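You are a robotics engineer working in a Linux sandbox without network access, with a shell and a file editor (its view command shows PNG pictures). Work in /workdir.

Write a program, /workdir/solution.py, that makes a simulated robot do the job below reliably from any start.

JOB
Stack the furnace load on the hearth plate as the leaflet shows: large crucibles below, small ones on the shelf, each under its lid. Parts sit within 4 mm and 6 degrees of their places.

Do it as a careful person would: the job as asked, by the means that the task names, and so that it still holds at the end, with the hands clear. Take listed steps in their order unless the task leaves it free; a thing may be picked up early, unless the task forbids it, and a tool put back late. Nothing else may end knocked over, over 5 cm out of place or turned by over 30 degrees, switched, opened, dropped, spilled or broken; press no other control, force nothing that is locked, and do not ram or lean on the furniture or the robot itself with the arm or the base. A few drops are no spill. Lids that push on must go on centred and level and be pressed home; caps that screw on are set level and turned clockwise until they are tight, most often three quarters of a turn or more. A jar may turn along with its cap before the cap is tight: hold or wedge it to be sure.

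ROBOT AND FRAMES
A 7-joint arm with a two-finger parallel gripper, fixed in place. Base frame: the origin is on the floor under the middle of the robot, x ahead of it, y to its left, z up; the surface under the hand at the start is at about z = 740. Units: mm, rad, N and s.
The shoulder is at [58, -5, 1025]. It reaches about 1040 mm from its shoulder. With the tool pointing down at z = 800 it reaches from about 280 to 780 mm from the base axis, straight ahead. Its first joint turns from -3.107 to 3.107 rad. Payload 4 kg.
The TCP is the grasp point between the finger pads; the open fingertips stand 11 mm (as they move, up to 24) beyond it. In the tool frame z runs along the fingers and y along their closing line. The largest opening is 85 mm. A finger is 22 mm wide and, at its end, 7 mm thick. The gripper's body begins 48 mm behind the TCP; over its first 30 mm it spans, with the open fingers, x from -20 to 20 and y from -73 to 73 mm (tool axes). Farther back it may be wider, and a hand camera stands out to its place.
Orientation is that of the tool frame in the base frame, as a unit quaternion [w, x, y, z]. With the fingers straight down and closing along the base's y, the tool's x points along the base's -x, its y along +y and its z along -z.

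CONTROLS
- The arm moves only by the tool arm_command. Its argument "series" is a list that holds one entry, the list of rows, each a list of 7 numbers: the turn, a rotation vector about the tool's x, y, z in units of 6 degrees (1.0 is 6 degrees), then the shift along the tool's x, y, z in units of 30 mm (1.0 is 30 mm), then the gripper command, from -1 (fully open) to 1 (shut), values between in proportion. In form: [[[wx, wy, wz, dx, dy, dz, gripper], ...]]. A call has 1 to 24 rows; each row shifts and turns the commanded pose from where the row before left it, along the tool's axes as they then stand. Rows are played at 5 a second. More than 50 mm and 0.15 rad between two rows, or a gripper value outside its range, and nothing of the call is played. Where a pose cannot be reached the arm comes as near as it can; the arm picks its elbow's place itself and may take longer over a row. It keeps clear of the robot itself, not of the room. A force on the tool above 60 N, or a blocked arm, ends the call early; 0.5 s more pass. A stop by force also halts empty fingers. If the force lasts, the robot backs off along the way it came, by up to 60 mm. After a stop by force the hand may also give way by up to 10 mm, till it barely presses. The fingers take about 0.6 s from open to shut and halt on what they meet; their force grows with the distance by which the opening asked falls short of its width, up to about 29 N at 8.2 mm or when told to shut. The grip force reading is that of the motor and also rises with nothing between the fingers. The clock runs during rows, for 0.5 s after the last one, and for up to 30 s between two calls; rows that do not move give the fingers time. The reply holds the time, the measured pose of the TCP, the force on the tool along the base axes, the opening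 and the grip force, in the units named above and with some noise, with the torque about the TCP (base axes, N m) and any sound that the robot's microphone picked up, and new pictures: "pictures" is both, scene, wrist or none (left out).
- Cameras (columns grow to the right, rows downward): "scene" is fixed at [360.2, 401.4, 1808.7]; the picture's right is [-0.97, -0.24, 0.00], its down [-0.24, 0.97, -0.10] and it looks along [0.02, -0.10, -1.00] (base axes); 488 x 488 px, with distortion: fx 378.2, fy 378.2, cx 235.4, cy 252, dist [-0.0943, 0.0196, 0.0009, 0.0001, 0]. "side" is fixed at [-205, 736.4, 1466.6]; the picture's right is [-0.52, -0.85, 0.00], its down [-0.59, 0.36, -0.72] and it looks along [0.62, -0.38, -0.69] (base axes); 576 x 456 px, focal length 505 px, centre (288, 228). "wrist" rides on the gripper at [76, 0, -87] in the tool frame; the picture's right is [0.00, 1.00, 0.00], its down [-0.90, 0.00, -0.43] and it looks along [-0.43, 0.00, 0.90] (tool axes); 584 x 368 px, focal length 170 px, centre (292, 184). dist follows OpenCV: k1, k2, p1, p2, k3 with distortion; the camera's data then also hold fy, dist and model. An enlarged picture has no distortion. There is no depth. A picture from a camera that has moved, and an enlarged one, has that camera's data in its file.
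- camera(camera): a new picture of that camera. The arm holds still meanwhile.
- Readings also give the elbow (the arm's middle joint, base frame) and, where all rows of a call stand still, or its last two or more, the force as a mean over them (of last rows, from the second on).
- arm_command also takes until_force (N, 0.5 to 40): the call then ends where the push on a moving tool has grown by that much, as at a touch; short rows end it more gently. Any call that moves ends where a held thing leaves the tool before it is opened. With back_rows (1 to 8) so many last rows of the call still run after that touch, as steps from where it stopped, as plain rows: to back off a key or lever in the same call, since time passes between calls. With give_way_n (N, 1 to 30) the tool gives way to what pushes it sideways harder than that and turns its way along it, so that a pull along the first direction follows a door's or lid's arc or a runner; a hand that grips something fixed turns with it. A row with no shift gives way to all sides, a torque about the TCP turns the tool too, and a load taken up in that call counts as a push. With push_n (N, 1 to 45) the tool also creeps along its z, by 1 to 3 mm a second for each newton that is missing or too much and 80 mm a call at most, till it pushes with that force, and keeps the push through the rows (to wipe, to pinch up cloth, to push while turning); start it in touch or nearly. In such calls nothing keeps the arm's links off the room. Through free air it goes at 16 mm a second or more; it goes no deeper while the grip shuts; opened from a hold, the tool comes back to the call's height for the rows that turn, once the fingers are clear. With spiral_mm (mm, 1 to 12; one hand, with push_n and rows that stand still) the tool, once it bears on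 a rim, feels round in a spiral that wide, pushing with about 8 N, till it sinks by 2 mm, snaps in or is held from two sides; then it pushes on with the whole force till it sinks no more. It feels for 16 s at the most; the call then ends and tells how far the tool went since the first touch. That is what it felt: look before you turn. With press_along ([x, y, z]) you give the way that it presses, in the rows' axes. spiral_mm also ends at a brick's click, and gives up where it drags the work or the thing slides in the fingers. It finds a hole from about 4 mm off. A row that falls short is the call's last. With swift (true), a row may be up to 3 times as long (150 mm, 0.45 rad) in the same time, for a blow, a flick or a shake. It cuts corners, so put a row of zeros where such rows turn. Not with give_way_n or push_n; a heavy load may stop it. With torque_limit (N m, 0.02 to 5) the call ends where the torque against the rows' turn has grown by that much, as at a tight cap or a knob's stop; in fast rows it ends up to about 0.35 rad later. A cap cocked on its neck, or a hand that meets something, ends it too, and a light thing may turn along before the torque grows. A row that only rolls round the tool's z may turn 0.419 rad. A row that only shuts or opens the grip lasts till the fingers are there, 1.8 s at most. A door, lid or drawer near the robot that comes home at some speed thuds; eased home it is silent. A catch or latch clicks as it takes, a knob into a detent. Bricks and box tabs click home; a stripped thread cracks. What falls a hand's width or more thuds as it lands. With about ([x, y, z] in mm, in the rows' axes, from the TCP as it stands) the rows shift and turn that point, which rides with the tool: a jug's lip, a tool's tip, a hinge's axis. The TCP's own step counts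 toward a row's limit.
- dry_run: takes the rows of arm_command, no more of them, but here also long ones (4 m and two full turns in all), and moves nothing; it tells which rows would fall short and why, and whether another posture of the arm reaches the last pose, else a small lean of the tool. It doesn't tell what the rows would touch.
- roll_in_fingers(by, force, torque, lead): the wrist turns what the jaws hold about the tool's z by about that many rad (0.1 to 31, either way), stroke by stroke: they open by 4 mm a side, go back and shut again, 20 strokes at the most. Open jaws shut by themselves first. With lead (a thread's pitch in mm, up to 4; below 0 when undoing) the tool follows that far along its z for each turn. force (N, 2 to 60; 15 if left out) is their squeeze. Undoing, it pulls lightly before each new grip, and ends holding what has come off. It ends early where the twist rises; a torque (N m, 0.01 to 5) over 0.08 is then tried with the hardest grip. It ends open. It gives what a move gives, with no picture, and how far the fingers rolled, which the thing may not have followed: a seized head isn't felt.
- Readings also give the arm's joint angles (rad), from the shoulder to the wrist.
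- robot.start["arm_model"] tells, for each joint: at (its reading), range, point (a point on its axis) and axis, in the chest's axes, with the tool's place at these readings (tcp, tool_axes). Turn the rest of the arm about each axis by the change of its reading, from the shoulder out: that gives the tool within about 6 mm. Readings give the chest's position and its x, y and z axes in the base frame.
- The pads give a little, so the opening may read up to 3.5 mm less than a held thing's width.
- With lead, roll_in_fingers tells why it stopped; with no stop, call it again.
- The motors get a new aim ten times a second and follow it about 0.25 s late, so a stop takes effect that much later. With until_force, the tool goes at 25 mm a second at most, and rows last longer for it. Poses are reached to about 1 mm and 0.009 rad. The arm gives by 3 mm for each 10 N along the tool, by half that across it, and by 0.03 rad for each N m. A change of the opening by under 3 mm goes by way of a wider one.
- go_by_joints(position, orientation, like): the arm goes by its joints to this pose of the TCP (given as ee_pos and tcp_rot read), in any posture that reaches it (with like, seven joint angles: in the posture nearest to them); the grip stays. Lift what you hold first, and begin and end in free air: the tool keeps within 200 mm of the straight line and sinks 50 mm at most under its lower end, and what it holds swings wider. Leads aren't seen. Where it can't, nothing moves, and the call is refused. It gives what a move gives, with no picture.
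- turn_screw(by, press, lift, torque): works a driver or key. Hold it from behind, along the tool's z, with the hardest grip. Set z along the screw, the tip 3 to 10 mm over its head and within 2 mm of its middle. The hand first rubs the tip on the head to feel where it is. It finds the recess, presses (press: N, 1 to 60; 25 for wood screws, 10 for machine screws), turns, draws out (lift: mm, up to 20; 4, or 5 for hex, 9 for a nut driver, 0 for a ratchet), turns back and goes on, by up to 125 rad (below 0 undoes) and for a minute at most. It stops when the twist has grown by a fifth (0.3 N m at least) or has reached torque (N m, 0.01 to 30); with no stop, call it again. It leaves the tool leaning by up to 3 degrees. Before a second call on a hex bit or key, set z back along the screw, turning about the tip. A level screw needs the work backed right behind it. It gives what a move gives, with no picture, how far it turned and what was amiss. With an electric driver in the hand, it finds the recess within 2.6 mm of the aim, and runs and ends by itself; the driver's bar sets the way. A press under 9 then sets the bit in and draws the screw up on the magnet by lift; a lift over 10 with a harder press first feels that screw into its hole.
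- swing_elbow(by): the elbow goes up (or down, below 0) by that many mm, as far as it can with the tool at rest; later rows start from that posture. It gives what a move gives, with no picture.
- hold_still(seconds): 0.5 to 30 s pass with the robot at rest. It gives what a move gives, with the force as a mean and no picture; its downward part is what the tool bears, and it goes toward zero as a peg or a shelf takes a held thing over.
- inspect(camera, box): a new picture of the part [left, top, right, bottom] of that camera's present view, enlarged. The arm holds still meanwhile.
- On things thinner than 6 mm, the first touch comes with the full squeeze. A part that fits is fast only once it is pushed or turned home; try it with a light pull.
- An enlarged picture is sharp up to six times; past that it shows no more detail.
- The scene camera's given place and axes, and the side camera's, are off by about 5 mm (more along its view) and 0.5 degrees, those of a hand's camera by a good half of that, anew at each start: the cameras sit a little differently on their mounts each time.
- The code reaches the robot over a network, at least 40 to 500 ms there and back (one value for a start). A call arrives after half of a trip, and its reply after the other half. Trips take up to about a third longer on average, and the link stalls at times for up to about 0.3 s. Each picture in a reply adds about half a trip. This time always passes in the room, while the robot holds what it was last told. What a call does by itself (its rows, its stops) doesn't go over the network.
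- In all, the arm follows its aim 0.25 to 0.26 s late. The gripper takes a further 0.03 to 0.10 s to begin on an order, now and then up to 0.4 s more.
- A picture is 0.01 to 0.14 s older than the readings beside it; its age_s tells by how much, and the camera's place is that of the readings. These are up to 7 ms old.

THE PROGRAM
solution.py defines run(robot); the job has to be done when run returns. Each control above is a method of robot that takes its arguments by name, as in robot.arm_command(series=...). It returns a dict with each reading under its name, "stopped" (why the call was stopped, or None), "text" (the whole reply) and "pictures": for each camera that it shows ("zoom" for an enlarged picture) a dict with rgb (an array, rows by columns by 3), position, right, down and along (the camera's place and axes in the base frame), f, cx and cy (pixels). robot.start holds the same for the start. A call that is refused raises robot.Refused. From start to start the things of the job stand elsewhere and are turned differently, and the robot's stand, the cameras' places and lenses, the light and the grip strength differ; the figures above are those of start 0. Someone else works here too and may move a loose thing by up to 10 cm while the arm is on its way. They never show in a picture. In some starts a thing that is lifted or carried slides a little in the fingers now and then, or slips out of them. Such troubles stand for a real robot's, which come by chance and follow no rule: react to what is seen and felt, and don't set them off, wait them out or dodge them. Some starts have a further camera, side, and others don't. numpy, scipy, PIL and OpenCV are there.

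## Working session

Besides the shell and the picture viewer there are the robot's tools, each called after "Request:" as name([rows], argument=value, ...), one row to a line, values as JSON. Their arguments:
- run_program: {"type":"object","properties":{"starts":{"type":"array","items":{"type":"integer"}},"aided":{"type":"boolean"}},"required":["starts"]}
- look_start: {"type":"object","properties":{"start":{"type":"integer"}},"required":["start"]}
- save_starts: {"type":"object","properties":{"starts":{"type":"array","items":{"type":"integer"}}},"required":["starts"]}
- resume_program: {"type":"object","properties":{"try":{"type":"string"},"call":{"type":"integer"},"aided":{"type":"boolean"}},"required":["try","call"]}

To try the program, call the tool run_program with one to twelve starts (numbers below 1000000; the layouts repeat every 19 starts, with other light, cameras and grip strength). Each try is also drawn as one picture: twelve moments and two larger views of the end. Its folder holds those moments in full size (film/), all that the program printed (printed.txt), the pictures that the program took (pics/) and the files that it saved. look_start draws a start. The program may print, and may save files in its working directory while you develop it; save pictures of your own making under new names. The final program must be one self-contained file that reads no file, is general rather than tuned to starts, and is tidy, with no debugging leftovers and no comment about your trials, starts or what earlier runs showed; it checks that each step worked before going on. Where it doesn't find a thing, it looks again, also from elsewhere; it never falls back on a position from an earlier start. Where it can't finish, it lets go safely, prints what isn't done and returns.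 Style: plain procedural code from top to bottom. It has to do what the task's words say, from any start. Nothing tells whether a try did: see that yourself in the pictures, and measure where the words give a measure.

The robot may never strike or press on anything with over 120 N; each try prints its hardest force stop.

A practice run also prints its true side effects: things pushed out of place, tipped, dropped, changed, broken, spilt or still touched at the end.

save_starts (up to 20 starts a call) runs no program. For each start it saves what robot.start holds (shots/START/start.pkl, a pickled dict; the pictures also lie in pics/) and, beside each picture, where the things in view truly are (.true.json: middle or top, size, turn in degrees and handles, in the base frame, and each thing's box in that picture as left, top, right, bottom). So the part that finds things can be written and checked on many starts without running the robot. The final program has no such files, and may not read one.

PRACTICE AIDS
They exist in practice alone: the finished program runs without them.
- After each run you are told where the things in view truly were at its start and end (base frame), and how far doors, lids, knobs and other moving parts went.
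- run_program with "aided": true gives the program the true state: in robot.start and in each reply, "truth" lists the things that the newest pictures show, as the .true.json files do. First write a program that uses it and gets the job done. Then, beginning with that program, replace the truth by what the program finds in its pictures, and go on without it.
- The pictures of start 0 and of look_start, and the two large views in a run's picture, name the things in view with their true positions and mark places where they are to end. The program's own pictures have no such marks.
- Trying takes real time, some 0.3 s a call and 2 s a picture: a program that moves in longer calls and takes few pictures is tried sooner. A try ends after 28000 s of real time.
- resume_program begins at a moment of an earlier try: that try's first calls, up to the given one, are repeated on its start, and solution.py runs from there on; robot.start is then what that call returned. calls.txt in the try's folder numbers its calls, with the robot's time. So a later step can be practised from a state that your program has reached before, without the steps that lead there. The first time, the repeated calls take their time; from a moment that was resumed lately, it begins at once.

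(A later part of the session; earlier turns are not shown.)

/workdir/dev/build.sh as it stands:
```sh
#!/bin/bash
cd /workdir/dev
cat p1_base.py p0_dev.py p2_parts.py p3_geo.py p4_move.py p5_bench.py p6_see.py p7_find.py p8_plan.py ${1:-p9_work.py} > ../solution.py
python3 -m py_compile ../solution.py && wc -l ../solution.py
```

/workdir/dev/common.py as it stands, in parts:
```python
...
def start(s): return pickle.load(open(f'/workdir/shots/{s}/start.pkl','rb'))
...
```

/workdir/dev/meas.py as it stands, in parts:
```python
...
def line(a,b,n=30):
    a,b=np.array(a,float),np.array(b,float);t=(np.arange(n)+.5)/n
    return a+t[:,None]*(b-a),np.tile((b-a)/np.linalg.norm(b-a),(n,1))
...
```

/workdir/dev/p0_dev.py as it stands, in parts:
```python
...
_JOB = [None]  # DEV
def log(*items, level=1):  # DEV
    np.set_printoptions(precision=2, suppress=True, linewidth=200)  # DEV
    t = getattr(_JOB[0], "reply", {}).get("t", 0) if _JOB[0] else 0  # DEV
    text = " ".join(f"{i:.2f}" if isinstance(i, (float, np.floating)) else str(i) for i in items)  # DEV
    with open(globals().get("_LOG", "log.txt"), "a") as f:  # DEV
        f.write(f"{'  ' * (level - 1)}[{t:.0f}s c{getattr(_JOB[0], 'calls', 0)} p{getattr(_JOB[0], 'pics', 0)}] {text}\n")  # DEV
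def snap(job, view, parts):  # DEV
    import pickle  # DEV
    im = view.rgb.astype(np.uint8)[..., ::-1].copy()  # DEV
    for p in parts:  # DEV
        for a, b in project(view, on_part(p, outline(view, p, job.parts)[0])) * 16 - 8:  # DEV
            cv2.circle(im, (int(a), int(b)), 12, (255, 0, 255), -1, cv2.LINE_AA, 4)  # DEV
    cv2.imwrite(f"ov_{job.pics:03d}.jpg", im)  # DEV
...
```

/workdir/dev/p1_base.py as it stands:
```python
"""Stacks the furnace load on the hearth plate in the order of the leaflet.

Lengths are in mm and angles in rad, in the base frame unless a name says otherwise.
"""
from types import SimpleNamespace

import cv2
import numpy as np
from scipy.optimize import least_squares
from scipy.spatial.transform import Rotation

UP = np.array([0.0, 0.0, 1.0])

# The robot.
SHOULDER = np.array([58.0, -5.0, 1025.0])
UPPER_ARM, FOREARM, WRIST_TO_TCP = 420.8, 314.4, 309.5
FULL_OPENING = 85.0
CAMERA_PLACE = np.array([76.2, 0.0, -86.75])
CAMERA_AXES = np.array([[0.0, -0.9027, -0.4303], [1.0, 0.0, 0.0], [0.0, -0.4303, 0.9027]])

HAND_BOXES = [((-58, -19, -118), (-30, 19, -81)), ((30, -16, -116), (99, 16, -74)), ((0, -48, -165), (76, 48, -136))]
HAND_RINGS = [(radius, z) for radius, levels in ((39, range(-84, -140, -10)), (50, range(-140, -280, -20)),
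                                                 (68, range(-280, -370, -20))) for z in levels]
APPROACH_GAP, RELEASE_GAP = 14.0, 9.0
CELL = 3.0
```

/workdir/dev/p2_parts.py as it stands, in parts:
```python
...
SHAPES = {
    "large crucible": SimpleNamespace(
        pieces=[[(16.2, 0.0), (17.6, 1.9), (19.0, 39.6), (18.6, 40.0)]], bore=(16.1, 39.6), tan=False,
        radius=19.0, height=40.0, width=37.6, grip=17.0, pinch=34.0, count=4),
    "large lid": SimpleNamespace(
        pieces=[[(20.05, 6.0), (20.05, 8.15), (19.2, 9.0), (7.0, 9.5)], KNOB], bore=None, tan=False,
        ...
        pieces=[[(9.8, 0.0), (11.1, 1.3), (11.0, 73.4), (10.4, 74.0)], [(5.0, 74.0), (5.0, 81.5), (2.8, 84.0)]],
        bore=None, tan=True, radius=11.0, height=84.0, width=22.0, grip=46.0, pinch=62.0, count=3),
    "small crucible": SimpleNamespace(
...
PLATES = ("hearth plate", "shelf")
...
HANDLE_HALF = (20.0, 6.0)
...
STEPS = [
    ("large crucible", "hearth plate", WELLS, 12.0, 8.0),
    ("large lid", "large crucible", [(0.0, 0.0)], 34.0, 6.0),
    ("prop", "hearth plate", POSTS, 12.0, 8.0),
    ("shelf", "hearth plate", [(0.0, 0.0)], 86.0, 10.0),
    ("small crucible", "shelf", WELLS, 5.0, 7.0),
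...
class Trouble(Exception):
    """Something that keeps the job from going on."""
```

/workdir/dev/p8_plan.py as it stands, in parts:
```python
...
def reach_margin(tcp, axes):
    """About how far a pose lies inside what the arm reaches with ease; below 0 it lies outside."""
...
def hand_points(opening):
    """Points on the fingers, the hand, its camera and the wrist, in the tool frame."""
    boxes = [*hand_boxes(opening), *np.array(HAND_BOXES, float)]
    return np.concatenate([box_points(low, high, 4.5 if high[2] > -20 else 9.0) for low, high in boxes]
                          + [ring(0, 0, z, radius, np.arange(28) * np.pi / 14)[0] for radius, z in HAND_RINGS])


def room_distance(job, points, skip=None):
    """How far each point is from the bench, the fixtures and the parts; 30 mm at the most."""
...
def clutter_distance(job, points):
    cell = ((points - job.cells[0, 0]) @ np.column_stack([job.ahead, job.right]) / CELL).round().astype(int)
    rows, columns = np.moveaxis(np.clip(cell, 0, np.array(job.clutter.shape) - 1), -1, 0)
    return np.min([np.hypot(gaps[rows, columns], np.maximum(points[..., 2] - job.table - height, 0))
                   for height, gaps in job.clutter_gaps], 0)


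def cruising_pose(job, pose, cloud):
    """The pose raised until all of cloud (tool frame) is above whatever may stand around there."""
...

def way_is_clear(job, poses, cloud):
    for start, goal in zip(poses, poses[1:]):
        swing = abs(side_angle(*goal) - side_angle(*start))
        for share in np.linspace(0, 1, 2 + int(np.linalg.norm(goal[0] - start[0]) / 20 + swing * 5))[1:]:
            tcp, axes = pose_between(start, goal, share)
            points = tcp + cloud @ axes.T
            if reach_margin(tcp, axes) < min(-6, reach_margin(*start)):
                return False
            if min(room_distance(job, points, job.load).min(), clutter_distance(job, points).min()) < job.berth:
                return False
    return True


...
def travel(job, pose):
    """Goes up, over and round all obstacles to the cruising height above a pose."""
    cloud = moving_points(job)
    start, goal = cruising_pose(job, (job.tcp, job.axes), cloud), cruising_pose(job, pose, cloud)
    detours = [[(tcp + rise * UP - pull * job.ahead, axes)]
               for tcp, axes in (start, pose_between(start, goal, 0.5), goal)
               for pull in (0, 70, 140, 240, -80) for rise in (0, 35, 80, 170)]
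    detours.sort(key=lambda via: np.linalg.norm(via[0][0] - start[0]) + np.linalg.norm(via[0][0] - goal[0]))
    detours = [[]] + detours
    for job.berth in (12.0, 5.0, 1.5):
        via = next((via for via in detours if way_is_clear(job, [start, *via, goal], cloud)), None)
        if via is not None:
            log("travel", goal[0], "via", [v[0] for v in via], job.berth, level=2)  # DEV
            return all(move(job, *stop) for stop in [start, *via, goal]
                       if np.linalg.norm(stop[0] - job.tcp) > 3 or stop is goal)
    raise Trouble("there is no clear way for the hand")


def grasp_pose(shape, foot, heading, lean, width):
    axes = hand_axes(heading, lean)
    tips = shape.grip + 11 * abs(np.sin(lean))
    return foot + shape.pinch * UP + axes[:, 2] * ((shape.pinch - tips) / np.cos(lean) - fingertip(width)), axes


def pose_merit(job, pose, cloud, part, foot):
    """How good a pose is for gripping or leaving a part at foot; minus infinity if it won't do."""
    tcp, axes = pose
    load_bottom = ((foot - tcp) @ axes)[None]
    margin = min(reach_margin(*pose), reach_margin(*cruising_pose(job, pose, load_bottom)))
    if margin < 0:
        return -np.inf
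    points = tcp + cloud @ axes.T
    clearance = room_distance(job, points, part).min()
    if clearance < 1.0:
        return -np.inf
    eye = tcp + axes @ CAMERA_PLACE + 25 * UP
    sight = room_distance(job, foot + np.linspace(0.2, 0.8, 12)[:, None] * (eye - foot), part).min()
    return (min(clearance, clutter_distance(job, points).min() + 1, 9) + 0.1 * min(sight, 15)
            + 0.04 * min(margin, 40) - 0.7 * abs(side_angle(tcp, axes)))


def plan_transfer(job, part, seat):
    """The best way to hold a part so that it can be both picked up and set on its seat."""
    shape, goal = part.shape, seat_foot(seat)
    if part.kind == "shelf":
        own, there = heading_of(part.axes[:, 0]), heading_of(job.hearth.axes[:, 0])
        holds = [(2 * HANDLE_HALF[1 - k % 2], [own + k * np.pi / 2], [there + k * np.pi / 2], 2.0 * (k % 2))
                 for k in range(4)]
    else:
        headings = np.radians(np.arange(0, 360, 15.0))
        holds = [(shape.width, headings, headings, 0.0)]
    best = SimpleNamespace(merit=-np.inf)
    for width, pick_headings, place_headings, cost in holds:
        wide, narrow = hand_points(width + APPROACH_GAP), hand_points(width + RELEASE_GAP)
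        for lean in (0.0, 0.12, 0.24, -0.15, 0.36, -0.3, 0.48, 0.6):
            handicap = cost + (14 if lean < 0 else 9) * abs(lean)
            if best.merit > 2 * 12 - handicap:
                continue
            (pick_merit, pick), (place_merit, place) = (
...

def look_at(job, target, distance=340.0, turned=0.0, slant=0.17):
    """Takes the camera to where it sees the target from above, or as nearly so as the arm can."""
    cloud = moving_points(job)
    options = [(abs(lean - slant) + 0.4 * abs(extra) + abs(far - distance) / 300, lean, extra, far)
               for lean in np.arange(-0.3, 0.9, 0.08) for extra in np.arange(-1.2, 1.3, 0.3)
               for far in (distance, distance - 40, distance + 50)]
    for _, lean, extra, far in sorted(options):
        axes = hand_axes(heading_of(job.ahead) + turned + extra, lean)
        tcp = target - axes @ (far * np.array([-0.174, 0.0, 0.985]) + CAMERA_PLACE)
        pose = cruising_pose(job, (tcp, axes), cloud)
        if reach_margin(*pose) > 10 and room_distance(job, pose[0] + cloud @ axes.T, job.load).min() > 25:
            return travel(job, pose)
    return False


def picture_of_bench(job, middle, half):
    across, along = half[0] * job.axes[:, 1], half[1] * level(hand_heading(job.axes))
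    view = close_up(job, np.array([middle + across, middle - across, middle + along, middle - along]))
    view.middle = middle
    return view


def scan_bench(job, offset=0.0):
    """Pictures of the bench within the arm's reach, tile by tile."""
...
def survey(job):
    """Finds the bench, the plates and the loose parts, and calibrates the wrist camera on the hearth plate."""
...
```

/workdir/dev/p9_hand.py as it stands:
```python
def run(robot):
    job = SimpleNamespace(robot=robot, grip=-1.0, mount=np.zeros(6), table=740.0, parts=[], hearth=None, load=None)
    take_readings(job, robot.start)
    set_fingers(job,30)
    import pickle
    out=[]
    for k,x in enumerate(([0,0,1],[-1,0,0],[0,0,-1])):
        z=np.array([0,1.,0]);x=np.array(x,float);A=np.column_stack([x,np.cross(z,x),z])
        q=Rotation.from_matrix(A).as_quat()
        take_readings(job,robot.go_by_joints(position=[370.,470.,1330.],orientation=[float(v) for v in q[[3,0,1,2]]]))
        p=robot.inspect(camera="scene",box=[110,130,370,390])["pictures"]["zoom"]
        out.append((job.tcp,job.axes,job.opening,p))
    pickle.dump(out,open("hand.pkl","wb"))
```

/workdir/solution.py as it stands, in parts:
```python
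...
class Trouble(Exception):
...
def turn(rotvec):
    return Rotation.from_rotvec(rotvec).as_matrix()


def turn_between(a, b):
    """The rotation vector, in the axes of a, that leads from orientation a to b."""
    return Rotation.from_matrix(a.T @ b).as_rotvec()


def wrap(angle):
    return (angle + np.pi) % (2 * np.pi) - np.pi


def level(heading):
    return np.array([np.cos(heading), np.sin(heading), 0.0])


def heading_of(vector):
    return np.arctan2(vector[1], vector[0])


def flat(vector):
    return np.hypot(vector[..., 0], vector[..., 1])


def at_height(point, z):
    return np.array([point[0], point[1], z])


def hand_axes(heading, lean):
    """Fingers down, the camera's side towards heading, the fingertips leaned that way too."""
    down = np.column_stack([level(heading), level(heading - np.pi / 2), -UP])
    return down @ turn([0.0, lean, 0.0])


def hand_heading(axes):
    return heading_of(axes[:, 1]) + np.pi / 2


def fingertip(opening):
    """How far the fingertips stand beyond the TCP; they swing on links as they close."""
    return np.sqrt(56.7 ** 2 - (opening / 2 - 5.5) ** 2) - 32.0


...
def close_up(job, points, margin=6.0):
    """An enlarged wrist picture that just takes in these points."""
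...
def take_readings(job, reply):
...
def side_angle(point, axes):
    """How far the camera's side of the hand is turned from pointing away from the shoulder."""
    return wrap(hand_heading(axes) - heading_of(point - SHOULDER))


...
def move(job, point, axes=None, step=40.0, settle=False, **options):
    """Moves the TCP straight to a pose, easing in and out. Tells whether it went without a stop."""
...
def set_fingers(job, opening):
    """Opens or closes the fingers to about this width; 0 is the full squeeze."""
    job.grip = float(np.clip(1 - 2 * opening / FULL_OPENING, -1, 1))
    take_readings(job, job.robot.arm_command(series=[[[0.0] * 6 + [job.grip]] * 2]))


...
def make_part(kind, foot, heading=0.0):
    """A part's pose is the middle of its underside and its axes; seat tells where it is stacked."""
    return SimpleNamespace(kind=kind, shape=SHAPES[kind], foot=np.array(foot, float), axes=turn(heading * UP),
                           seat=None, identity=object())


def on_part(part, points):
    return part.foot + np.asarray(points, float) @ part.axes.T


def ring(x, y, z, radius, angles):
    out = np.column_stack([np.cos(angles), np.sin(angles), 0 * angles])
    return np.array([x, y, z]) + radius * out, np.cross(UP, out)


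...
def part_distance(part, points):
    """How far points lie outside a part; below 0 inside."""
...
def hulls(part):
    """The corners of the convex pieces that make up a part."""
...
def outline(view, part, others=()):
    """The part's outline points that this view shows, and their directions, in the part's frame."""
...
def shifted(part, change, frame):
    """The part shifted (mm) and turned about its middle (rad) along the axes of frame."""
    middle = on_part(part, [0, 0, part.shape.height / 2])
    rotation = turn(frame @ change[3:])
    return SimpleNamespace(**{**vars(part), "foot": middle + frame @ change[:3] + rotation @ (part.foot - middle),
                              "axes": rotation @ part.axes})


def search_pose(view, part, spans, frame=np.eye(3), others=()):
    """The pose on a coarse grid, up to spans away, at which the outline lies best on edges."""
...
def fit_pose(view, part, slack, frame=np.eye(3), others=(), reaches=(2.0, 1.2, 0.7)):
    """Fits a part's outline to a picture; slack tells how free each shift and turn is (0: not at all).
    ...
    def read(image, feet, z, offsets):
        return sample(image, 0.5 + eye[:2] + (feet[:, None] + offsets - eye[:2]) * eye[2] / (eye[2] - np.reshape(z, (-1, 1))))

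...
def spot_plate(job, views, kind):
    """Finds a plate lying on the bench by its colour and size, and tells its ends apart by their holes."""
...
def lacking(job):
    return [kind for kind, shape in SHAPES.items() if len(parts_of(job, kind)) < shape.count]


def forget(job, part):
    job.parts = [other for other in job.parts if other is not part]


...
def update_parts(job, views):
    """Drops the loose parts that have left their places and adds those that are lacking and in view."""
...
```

```bash
cd /workdir/dev; cp p9_work.py p9_work_old.py; cp p8_plan.py p8_old.py
python3 - <<'EOF'
import re
s=open('p8_plan.py').read()
s=s.replace('''def way_is_clear(job, poses, cloud):''','''def way_is_clear(job, poses, cloud, berth):''').replace('.min()) < job.berth:','.min()) < berth:')
s=s.replace('''    for job.berth in (12.0, 5.0, 1.5):
        via = next((via for via in detours if way_is_clear(job, [start, *via, goal], cloud)), None)
        if via is not None:
            log("travel", goal[0], "via", [v[0] for v in via], job.berth, level=2)  # DEV
            return all(move(job, *stop) for stop in [start, *via, goal]
                       if np.linalg.norm(stop[0] - job.tcp) > 3 or stop is goal)
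    raise Trouble("there is no clear way for the hand")
''','''    for berth in (12.0, 5.0, 1.5):
        via = next((via for via in detours if way_is_clear(job, [start, *via, goal], cloud, berth)), None)
        if via is not None:
            log("travel", goal[0], "via", [v[0] for v in via], berth, level=2)  # DEV
            return all(move(job, *stop) for stop in [start, *via, goal]
                       if np.linalg.norm(stop[0] - job.tcp) > 3 or stop is goal)
    log("NO WAY", start[0], goal[0])  # DEV
    return False
''')
s=s.replace('''    """Goes up, over and round all obstacles to the cruising height above a pose."""''','''    """Goes up, over and round all obstacles to the cruising height above a pose. Tells whether it got there."""''')
a=s.index('def grasp_pose'); b=s.index('def look_at')
new='''def grasp_pose(shape, foot, heading, lean, width):
    axes = hand_axes(heading, lean)
    tips = shape.grip + 11 * abs(np.sin(lean))
    return foot + shape.pinch * UP + axes[:, 2] * ((shape.pinch - tips) / np.cos(lean) - fingertip(width)), axes


def upright_foot(part):
    """Where the part's foot would be if it stood upright, with the piece that is gripped where it is now."""
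    height = (part.shape.grip + part.shape.height) / 2
    return on_part(part, [0, 0, height]) - height * UP


def seat_foot(seat):
    return on_part(seat.support, seat.offset)


def bench_seat(foot, axes):
    return SimpleNamespace(support=SimpleNamespace(kind="bench", foot=foot, axes=axes), offset=np.zeros(3), depth=0.0)


def pose_merit(job, pose, cloud, part, foot):
    """How good a pose is for gripping or leaving a part at foot; minus infinity if it won't do."""
    tcp, axes = pose
    load_bottom = ((foot - tcp) @ axes)[None]
    margin = min(reach_margin(*pose), reach_margin(*cruising_pose(job, pose, load_bottom)))
    if margin < 0:
        return -np.inf
    points = tcp + cloud @ axes.T
    clearance = room_distance(job, points, part).min()
    if clearance < 1.0:
        return -np.inf
    eye = tcp + axes @ CAMERA_PLACE + 25 * UP
    sight = room_distance(job, foot + np.linspace(0.2, 0.8, 12)[:, None] * (eye - foot), part).min()
    return (min(clearance, clutter_distance(job, points).min() + 1, 9) + 0.1 * min(sight, 15)
            + 0.04 * min(margin, 40) - 0.7 * abs(side_angle(tcp, axes)))


def plan_transfer(job, part, seat):
    """The best way to hold a part so that it can be both picked up and set on the seat, or None."""
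    shape = part.shape
    if part.kind == "shelf":
        own, there = heading_of(part.axes[:, 0]), heading_of(seat.support.axes[:, 0])
        holds = [(2 * HANDLE_HALF[1 - k % 2], [own + k * np.pi / 2], [there + k * np.pi / 2], 2.0 * (k % 2))
                 for k in range(4)]
    else:
        holds = [(shape.width, HEADINGS, HEADINGS, 0.0)]
    best, plan = -8.0, None
    for width, pick_headings, place_headings, cost in holds:
        ends = ((upright_foot(part), hand_points(width + APPROACH_GAP), pick_headings),
                (seat_foot(seat), hand_points(width + RELEASE_GAP), place_headings))
        for lean in LEANS:
            handicap = cost + (14 if lean < 0 else 9) * abs(lean)
            if best > 2 * 12 - handicap:
                continue
            (pick_merit, pick), (place_merit, place) = (
                max((pose_merit(job, grasp_pose(shape, foot, h, lean, width), cloud, part, foot), h) for h in headings)
                for foot, cloud, headings in ends)
            if pick_merit + place_merit - handicap > best:
                best = pick_merit + place_merit - handicap
                plan = SimpleNamespace(part=part, seat=seat, width=width, lean=lean, pick=pick, place=place)
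                plan.dev = (pick_merit, place_merit)  # DEV
    return plan


def easy_to_grip(job, part, foot):
    """Whether the hand has ample room to grip a round part that stands at foot."""
    shape, cloud = part.shape, hand_points(part.shape.width + APPROACH_GAP)
    return any(pose_merit(job, grasp_pose(shape, foot, heading, lean, shape.width), cloud, part, foot) > 6.0
               for lean in LEANS[:-2] for heading in HEADINGS)


def finished_stack(job):
    """The parts as they will stand on the hearth plate in the end."""
    parts = [job.hearth]
    for kind, support_kind, places, rise, _ in STEPS:
        parts += [make_part(kind, on_part(support, (x, y, rise)), heading_of(job.hearth.axes[:, 0]))
                  for support in parts if support.kind == support_kind for x, y in places]
    return parts


def plan_aside(job, part):
    """A plan that takes a round part to an open spot of the bench, or None."""
    others = [other for other in job.parts if other is not part and other.seat is None and other is not job.hearth]
    later = SimpleNamespace(**{**vars(job), "parts": finished_stack(job) + others})
    bare = cv2.erode(job.was_bare.astype(np.uint8), np.ones((19, 19), np.uint8), borderValue=0)
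    spots = job.cells[::6, ::6][bare[::6, ::6] > 0]
    room = np.min([part_distance(other, spots + 5 * UP) for other in later.parts] + [flat(spots - part.foot)], 0)
    spots = spots[(room > 55) & (flat(spots - SHOULDER) < 620)]
    for spot in spots[np.argsort(flat(spots - part.foot))][:40]:
        if easy_to_grip(later, part, at_height(spot, job.table)):
            return plan_transfer(job, part, bench_seat(at_height(spot, job.table), np.eye(3)))
    return None


'''
s=s[:a]+new+s[b:]
open('p8_plan.py','w').write(s)
s=open('p1_base.py').read()
s=s.replace('''APPROACH_GAP, RELEASE_GAP = 14.0, 9.0
CELL = 3.0
''','''
# How parts are gripped: by how much the fingers stand wider than a part, and the hand's turns and leans.
APPROACH_GAP, RELEASE_GAP = 14.0, 9.0
HEADINGS = np.radians(np.arange(0, 360, 15.0))
LEANS = (0.0, 0.12, 0.24, -0.15, 0.36, -0.3, 0.48, 0.6)

# The size of a cell in the map of the bench.
CELL = 3.0
''')
s=s.replace('''
HAND_BOXES =''','''# The gripper's plug, its camera and the camera's bracket as boxes, and the wrist as rings, in the tool frame.
HAND_BOXES =''')
open('p1_base.py','w').write(s)
s=open('p2_parts.py').read()
s=s.replace('grip=46.0, pinch=62.0','grip=40.0, pinch=58.0')
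open('p2_parts.py','w').write(s)
EOF
cat > p9_work.py <<'EOF'
# ---------------------------------------------------------------- keeping track of the parts

def adopt(part, fitted):
    part.foot, part.axes = fitted.foot, fitted.axes


def loose_parts(job):
    return [part for part in job.parts if part.seat is None and part is not job.hearth]


def look_around(job, point):
    """A picture of the bench round a point; tells whether all loose parts there are as they were known."""
    before = {part.identity for part in job.parts}
    update_parts(job, [picture_of_bench(job, at_height(point, job.table), (170, 110))])
    return before == {part.identity for part in job.parts}


def search_for(job, kind, attempt):
    """Looks for a part that is lacking: round the hand first, then all over the bench."""
    middle = at_height(job.tcp, job.table)
    travel(job, (job.tcp, job.axes))
    set_fingers(job, FULL_OPENING)
    for turned in (0.0, 1.2, -1.2):
        if kind in lacking(job) and look_at(job, middle, 300.0, turned):
            update_parts(job, [picture_of_bench(job, middle, (250, 160))])
    if kind in lacking(job):
        update_parts(job, scan_bench(job, 35.0 * (attempt % 3)))


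def locate(job, view, part, span):
    """Fits a standing part to a picture, up to span away from where it was thought to be."""
    turning = span / 150 if part.kind in PLATES else 0
    found = search_pose(view, part, (span, span, 0, 0, 0, turning), others=job.parts)
    found, support = fit_pose(view, found, (3, 3, 0.1, 0, 0, turning), others=job.parts)
    log("locate", part.kind, found.foot - part.foot, support, level=2)  # DEV
    if support > 0.55:
        adopt(part, found)
    return support > 0.55


def find_stack_again(job):
    """Looks for the hearth plate from several sides, and moves what stands on it along with it."""
    hearth = job.hearth
    for turned in (0.0, 1.2, -1.2):
        if not look_at(job, hearth.foot, 320.0, turned):
            continue
        view = picture_of_bench(job, hearth.foot, (250, 160))
        if not locate(job, view, hearth, 8.0):
            found = spot_plate(job, [view], hearth.kind)
            if found is None:
                continue
            adopt(hearth, found)
        for part in sorted((part for part in job.parts if part.seat), key=lambda part: part.foot[2]):
            part.foot, part.axes = seat_foot(part.seat), part.seat.support.axes
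            locate(job, view, part, 2.0)
        return
    raise Trouble("the hearth plate is no longer to be seen")


# ---------------------------------------------------------------- picking up

def hold(job, part, tcp, axes):
    """Notes where the part sits in the hand, given the hand's pose that goes with the part's."""
    job.load, job.load_foot, job.load_axes = part, (part.foot - tcp) @ axes, axes.T @ part.axes


def still_held(job):
    return job.opening > job.load_width - 3.5


def pick_up(job, plan):
    """Takes a last look at the part from just above it, grips it and checks the grip."""
    part, shape = plan.part, plan.part.shape
    heading = heading_of(part.axes[:, 0])
    tcp, axes = grasp_pose(shape, upright_foot(part), plan.pick, plan.lean, plan.width)
    above = shape.height - shape.grip + 10
    if not move(job, tcp + above * UP, axes, settle=True):
        return False
    view = close_up(job, np.concatenate(hulls(part)), 12.0)
    found = locate(job, view, part, 6.0)
    snap(job, view, [part])  # DEV
    if not found:
        return False
    plan.pick += wrap(heading_of(part.axes[:, 0]) - heading)
    tcp, axes = grasp_pose(shape, upright_foot(part), plan.pick, plan.lean, plan.width)
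    bias = view.tcp - job.tcp
    move(job, tcp - bias + (above - 7) * UP, axes)
    if not move(job, tcp - bias + 3 * UP, axes, until_force=5.0):
        return False
    move(job, tcp - bias)
    log("grip at", (job.tcp + bias - tcp) @ axes, "bias", bias, level=2)  # DEV
    set_fingers(job, 0.0)
    log("width", job.opening, job.reply["grasp_force"], np.array(job.reply["contact_force"]), level=2)  # DEV
    if not -4.5 < job.opening - plan.width < 2.5:
        set_fingers(job, plan.width + APPROACH_GAP)
        return False
    hold(job, part, job.tcp + bias, job.axes)
    # The fingers centre and straighten the part along their closing line.
    job.load_foot[1] = 0.0
    job.load_axes = turn(np.cross(job.load_axes[:, 2], job.load_axes[:, 2] * (1, 0, 1))) @ job.load_axes
    job.load_width = job.opening
    move(job, job.tcp + 14 * UP, step=7.0)
    return True


# ---------------------------------------------------------------- setting down

def see_load(job, view):
    """Measures how the load sits in the fingers, also if it has slid. Tells whether it was seen there."""
    load, frame = job.load, view.tool_axes
    load.foot, load.axes = view.tcp + frame @ job.load_foot, frame @ job.load_axes
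    slack = np.array([2, 0.5, 0.5, 0.005, 0.001 * load.shape.height, 0.01 * (load.kind in PLATES)])
    found, support = fit_pose(view, load, slack, frame)
    supports = [support]  # DEV
    if support < 0.9:
        depth = (load.shape.height - load.shape.grip) / 2
        plumb = hand_axes(hand_heading(frame), 0.0)
        slid = search_pose(view, shifted(load, np.array([0, 0, depth, 0, 0, 0]), plumb), (4, 0, depth, 0, 0.12, 0), plumb)
        slid, slid_support = fit_pose(view, slid, slack * (1, 1, 4, 1, 2, 1), frame)
        supports.append(slid_support)  # DEV
        if slid_support > support + 0.04 + 0.012 * np.linalg.norm(slid.foot - found.foot):
            found, support = slid, slid_support
    log("load", (found.foot - load.foot) @ frame, "tilt", turn_between(load.axes, found.axes) @ load.axes.T @ frame * 57.3, "y", (found.foot - view.tcp) @ frame[:, 1], np.array(supports), level=2)  # DEV
    if support > 0.5:
        adopt(load, found)
        hold(job, load, view.tcp, frame)
    return support > 0.5


def picture_of_seat(job, seat, around):
    rim = ring(*seat_foot(seat) + seat.depth * UP, job.load.shape.radius + around, np.arange(8) * np.pi / 4)[0]
    return close_up(job, np.concatenate([*hulls(job.load), *([] if job.load.kind in PLATES else [rim])]), 8.0)


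def support_in_place(job, view, seat, span):
    """Locates what the load is to stand on. False only if the picture shows that it isn't there."""
    if seat.support.kind == "bench" or job.load.kind in PLATES or locate(job, view, seat.support, span):
        return True
    return len(outline(view, seat.support, job.parts)[0]) < 60


def aim(job, seat, offset):
    """The hand's pose that stands the load upright at this offset from its seat."""
    correction = np.cross(job.load.axes[:, 2], seat.support.axes[:, 2])
    if job.load.kind in PLATES:
        correction += wrap(heading_of(seat.support.axes[:, 0]) - heading_of(job.load.axes[:, 0])) * UP
    axes = turn(correction) @ job.axes
    return seat_foot(seat) + offset - axes @ job.load_foot, axes


def push_down(job, goal):
    """Lowers the load by feel until it stands; tells how far above goal that is."""
    left = (job.load.foot - goal)[2]
    for _ in range(3):
        before = left
        move(job, job.tcp - (left + 1.5) * UP, step=0.9, until_force=4.0)
        left = (job.load.foot - goal)[2]
        log("down", job.load.foot - goal, np.array(job.reply["contact_force"]), bool(job.reply["stopped"]), level=2)  # DEV
        if left < 1.0 or left > before - 0.6:
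            break
    return left


def lower_into(job, seat, offset):
    """Steps down to the rim, making up for the arm's errors, and goes on by feel. Tells whether the load sank in."""
    goal = seat_foot(seat) + offset
    if not move(job, *aim(job, seat, offset + (seat.depth + 7) * UP), until_force=8.0):
        return False
    for height in (4.0, 2.5, 1.8, 1.5):
        miss = job.load.foot - goal
        log("miss", height, miss, level=2)  # DEV
        if flat(miss) < 0.55 and miss[2] < seat.depth + 5:
            break
        move(job, job.tcp - miss * (0.6, 0.6, 1) + (seat.depth + height) * UP)
    if push_down(job, goal) > 2.0:
        return False
    for _ in range(2):
        miss = job.load.foot - seat_foot(seat)
        if flat(miss) > 1.0 and seat.depth > 0:
            move(job, job.tcp - miss * (0.6, 0.6, 0) + 2.0 * UP)
            push_down(job, goal)
    return True


def set_down(job, plan):
    """Carries the load to its seat, lines it up by sight and lowers it until it stands."""
    seat = plan.seat
    pose = grasp_pose(job.load.shape, seat_foot(seat), plan.place, plan.lean, plan.width)
    if not any(still_held(job) and travel(job, pose) for _ in range(2)) or not still_held(job):
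        return False
    view = picture_of_seat(job, seat, 20.0)
    see_load(job, view)
    job.stack_in_doubt |= not support_in_place(job, view, seat, 6.0)
    snap(job, view, [job.load, seat.support])  # DEV
    if job.stack_in_doubt and seat.support.kind != "bench":
        return False
    for ahead, across in ((0, 0), (0, 0), (1.5, 0), (-1.5, 0), (0, 1.5), (0, -1.5)):
        move(job, *aim(job, seat, (seat.depth + 16) * UP), settle=True)
        if not still_held(job):
            return False
        view = picture_of_seat(job, seat, 3.0)
        if see_load(job, view):
            hold(job, job.load, job.tcp, job.axes)
        if seat.support.kind not in PLATES:
            support_in_place(job, view, seat, 2.0)
        snap(job, view, [job.load, seat.support])  # DEV
        if lower_into(job, seat, ahead * level(plan.place) + across * level(plan.place + np.pi / 2)):
            return True
    return False


def let_go(job, width):
    """Opens the fingers a little and lifts them clear of the part."""
    shape, job.load = job.load.shape, None
    set_fingers(job, width + RELEASE_GAP)
    move(job, job.tcp + (shape.height - shape.grip + 12) * UP, step=15.0, settle=True)


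def check_seated(job, part, seat):
    """Looks whether the part sits on its seat, if need be from other sides. If not, it counts as loose or lost."""
    for turned in (None, 0.9, -0.9):
        part.foot, part.axes, part.seat = seat_foot(seat), seat.support.axes, seat
        if turned is None:
            set_fingers(job, max(job.opening, 50.0) if part.kind.endswith("lid") else job.opening)
        elif not look_at(job, part.foot, 200.0, turned, 0.3):
            continue
        view = close_up(job, np.concatenate(hulls(part)), 10.0)
        slack = (2, 2, 2, 0.03, 0.03, 0.02 * (part.kind in PLATES))
        found, support = fit_pose(view, part, slack, others=job.parts)
        miss = found.foot - part.foot
        log("seated", part.kind, miss, "tilt", found.axes[:2, 2] * 57.3, support)  # DEV
        snap(job, view, [found])  # DEV
        if support > 0.55 and flat(miss) < 3.0 and miss[2] < 2.2 and flat(found.axes[:, 2]) < 0.09:
            locate(job, view, part, 2.0)
            part.seat = None if seat.support.kind == "bench" else seat
            return
    part.seat = None
    found = search_pose(view, shifted(part, np.r_[seat.depth / 2 * UP, 0, 0, 0], np.eye(3)), (6, 6, 0, 0.2, 0.2, 0))
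    found, support = fit_pose(view, found, (3, 3, 3, 0.1, 0.1, slack[5]), others=job.parts)
    log("NOT SEATED", found.foot - part.foot, found.axes[:2, 2] * 57.3, support)  # DEV
    adopt(part, found)
    if support < 0.6:
        forget(job, part)


# ---------------------------------------------------------------- the job

def transfer(job, plan):
    """One try at taking a part to a seat. What can't be seated is put back where it came from."""
    part = plan.part
    log("PLAN", part.kind, part.foot, "lean", plan.lean, "merits", np.array(plan.dev), "headings", np.degrees([plan.pick, plan.place]), plan.seat.support.kind)  # DEV
    travel(job, (job.tcp, job.axes)) if job.reply["stopped"] else None
    set_fingers(job, plan.width + APPROACH_GAP)
    if not travel(job, grasp_pose(part.shape, part.foot, plan.pick, plan.lean, plan.width)):
        return
    if not look_around(job, part.foot):
        return
    if not pick_up(job, plan):
        log("PICK FAILED")  # DEV
        travel(job, (job.tcp, job.axes))
        forget(job, part)
        look_around(job, part.foot)
        return
    origin = bench_seat(at_height(part.foot, job.table), turn(heading_of(part.axes[:, 0]) * UP))
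    if not set_down(job, plan) and still_held(job):
        log("PUT BACK")  # DEV
        plan.seat, plan.place = origin, plan.pick
        if not set_down(job, plan) and still_held(job):
            raise Trouble(f"a {part.kind} could not be set down")
    near_seat = flat(part.foot - seat_foot(plan.seat)) < 15
    if not still_held(job):  # DEV
        log("LOST", part.kind, part.foot, job.opening)  # DEV
    let_go(job, plan.width)
    if near_seat:
        check_seated(job, part, plan.seat)
    else:
        forget(job, part)


def make_room(job):
    """Moves to open spots those small parts that the finished stack would shut in."""
    for part in loose_parts(job):
        later = SimpleNamespace(**{**vars(job), "parts": finished_stack(job)})
        if part.kind.startswith("small") and flat(part.foot - job.hearth.foot) < 230 and not easy_to_grip(later, part, part.foot):
            plan = plan_aside(job, part)
            log("SHUT IN", part.kind, part.foot, bool(plan))  # DEV
            if plan and any(part is other for other in job.parts):
                transfer(job, plan)


def next_plan(job, kind, seats):
    """A plan that fills one of these seats, or else one that moves aside what is in the way of that."""
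    wanted = sorted((part for part in loose_parts(job) if part.kind == kind), key=lambda part: flat(part.foot - job.tcp))
    plan = next(filter(None, (plan_transfer(job, part, seat) for seat in seats for part in wanted)), None)
    if plan is None and wanted:
        near = sorted((part for part in loose_parts(job) if part.kind not in PLATES),
                      key=lambda part: flat(part.foot - wanted[0].foot))
        plan = next(filter(None, (plan_aside(job, part) for part in near[:3])), None)
    return plan


def stack(job, kind, seats):
    """Fetches parts of one kind until all these seats are filled."""
    for attempt in range(3 * len(seats) + 6):
        free = [seat for seat in seats if all(part.seat is not seat for part in job.parts)]
        if not free:
            return
        if job.stack_in_doubt:
            find_stack_again(job)
            job.stack_in_doubt = False
        if kind in lacking(job):
            search_for(job, kind, attempt)
        plan = next_plan(job, kind, free)
        if plan:
            transfer(job, plan)
    raise Trouble(f"not every {kind} is in its place")


def withdraw(job):
    """Lowers whatever is still held until it stands, and takes the hand up and clear."""
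    if job.load:
        push_down(job, at_height(job.load.foot, job.table))
        let_go(job, job.opening)
    travel(job, (job.tcp + 50 * UP, job.axes))


def run(robot):
    job = SimpleNamespace(robot=robot, grip=-1.0, mount=np.zeros(6), table=740.0, parts=[], hearth=None,
                          load=None, stack_in_doubt=False)
    _JOB[0] = job  # DEV
    take_readings(job, robot.start)
    steps = list(STEPS)
    try:
        survey(job)
        import pickle  # DEV
        pickle.dump({k: v for k, v in vars(job).items() if k not in ("robot", "reply")}, open("job.pkl", "wb"))  # DEV
        while steps:
            kind, support_kind, places, rise, depth = steps[0]
            if kind in ("prop", "shelf"):
                make_room(job)
            stack(job, kind, [SimpleNamespace(support=support, offset=(x, y, rise), depth=depth)
                              for support in parts_of(job, support_kind) for x, y in places])
            steps.pop(0)
        print("The furnace load is stacked.")
    except (Trouble, robot.Refused) as trouble:
        print(f"Stopped: {trouble}. Steps not done: {', '.join(step[0] for step in steps)}.")
    withdraw(job)
EOF
python3 - <<'EOF'
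s=open('/workdir/dev/p0_dev.py').read()
s=s.replace('''    for p in parts:  # DEV
        for a, b''','''    for p in [p for p in parts if p.kind != "bench"]:  # DEV
        for a, b''')
open('/workdir/dev/p0_dev.py','w').write(s)
EOF
./build.sh
cat > t7.py <<'EOF'
import sys,pickle,time,glob
_LOG='/tmp/log.txt'
exec(open('../solution.py').read())
for run in sys.argv[1:]:
    job=SimpleNamespace(**pickle.load(open(f'../runs/{run}/job.pkl','rb')))
    for p in job.parts: p.shape=SHAPES[p.kind]
    job.parts=[p for p in job.parts if not p.kind.startswith('large')]
    job.was_bare|=False
    later=SimpleNamespace(**{**vars(job),'parts':finished_stack(job)})
    for p in loose_parts(job):
        if p.kind.startswith('small'):
            t=time.time();e=easy_to_grip(later,p,p.foot)
            if not e:
                pl=plan_aside(job,p)
                print(run,p.kind,p.foot.round(),'d',flat(p.foot-job.hearth.foot).round(),pl and (seat_foot(pl.seat).round(),pl.lean,np.round(pl.dev,1)),round(time.time()-t,1))
EOF
python3 t7.py 007_start{0,1,2,3,4,6} 006_start{5,9}
```

```text
1369 ../solution.py
007_start3 small crucible [743. 456. 740.] d 338.0 (array([604., 284., 740.]), 0.6, array([ 9.5, 11.2])) 0.2
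007_start6 small crucible [535. 566. 739.] d 116.0 (array([406., 287., 739.]), 0.24, array([11.7, 11.1])) 0.2
```

```bash
cd /workdir/dev; python3 - <<'EOF'
s=open('p9_work.py').read()
def rep(a,b):
    global s
    assert s.count(a)==1,(s.count(a),a)
    s=s.replace(a,b)
rep('''    job.stack_in_doubt |= not support_in_place(job, view, seat, 6.0)
    snap(job, view, [job.load, seat.support])  # DEV
    if job.stack_in_doubt and seat.support.kind != "bench":
        return False
''','''    in_place = support_in_place(job, view, seat, 6.0)
    snap(job, view, [job.load, seat.support])  # DEV
    if not in_place and not seat.checked:
        return False
''')
rep('''    travel(job, (job.tcp, job.axes)) if job.reply["stopped"] else None
''','')
rep('''    origin = bench_seat(at_height(part.foot, job.table), turn(heading_of(part.axes[:, 0]) * UP))
    if not set_down(job, plan) and still_held(job):
        log("PUT BACK")  # DEV
        plan.seat, plan.place = origin, plan.pick
''','''    seat = plan.seat
    if not set_down(job, plan) and still_held(job):
        log("PUT BACK")  # DEV
        plan.seat, plan.place = plan.origin, plan.pick
''')
rep('''    else:
        forget(job, part)


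def make_room''','''    else:
        forget(job, part)
    if plan.seat is not seat:
        find_stack_again(job)
        seat.checked = True


def make_room''')
rep('''    plan.pick += wrap(heading_of(part.axes[:, 0]) - heading)
''','''    plan.pick += wrap(heading_of(part.axes[:, 0]) - heading)
    plan.origin = bench_seat(upright_foot(part), heading_of(part.axes[:, 0]))
''')
rep('''        if job.stack_in_doubt:
            find_stack_again(job)
            job.stack_in_doubt = False
''','')
rep('''hearth=None,
                          load=None, stack_in_doubt=False)''','hearth=None, load=None)')
rep('''SimpleNamespace(support=support, offset=(x, y, rise), depth=depth)
                              for''','''make_seat(support, (x, y, rise), depth)
                              for''')
rep('''        if turned is None:
            set_fingers(job, max(job.opening, 50.0) if part.kind.endswith("lid") else job.opening)
        elif not look_at(job, part.foot, 200.0, turned, 0.3):
            continue
''','''        if turned and not look_at(job, part.foot, 200.0, turned, 0.3):
            continue
''')
rep('for turned in (None, 0.9, -0.9)','for turned in (0.0, 0.9, -0.9)')
rep('''* UP, step=15.0, settle=True)
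''','''* UP, step=15.0)
    set_fingers(job, max(width + APPROACH_GAP, 50.0))
''')
rep('"""Opens the fingers a little and lifts them clear of the part."""','"""Opens the fingers a little, lifts them clear of the part and opens them further."""')
open('p9_work.py','w').write(s)
s=open('p8_plan.py').read()
rep('''def seat_foot(seat):''','''def make_seat(support, offset, depth):
    """A place for a part: its foot's offset in the support's frame, and how deep it sinks in there."""
    return SimpleNamespace(support=support, offset=offset, depth=depth, checked=False)


def seat_foot(seat):''')
rep('''def bench_seat(foot, axes):
    return SimpleNamespace(support=SimpleNamespace(kind="bench", foot=foot, axes=axes), offset=np.zeros(3), depth=0.0)
''','''def bench_seat(foot, heading=0.0):
    return make_seat(SimpleNamespace(kind="bench", foot=foot, axes=turn(heading * UP)), np.zeros(3), 0.0)
''')
rep('bench_seat(at_height(spot, job.table), np.eye(3))','bench_seat(at_height(spot, job.table))')
open('p8_plan.py','w').write(s)
EOF
./build.sh
```

```text
1372 ../solution.py
```

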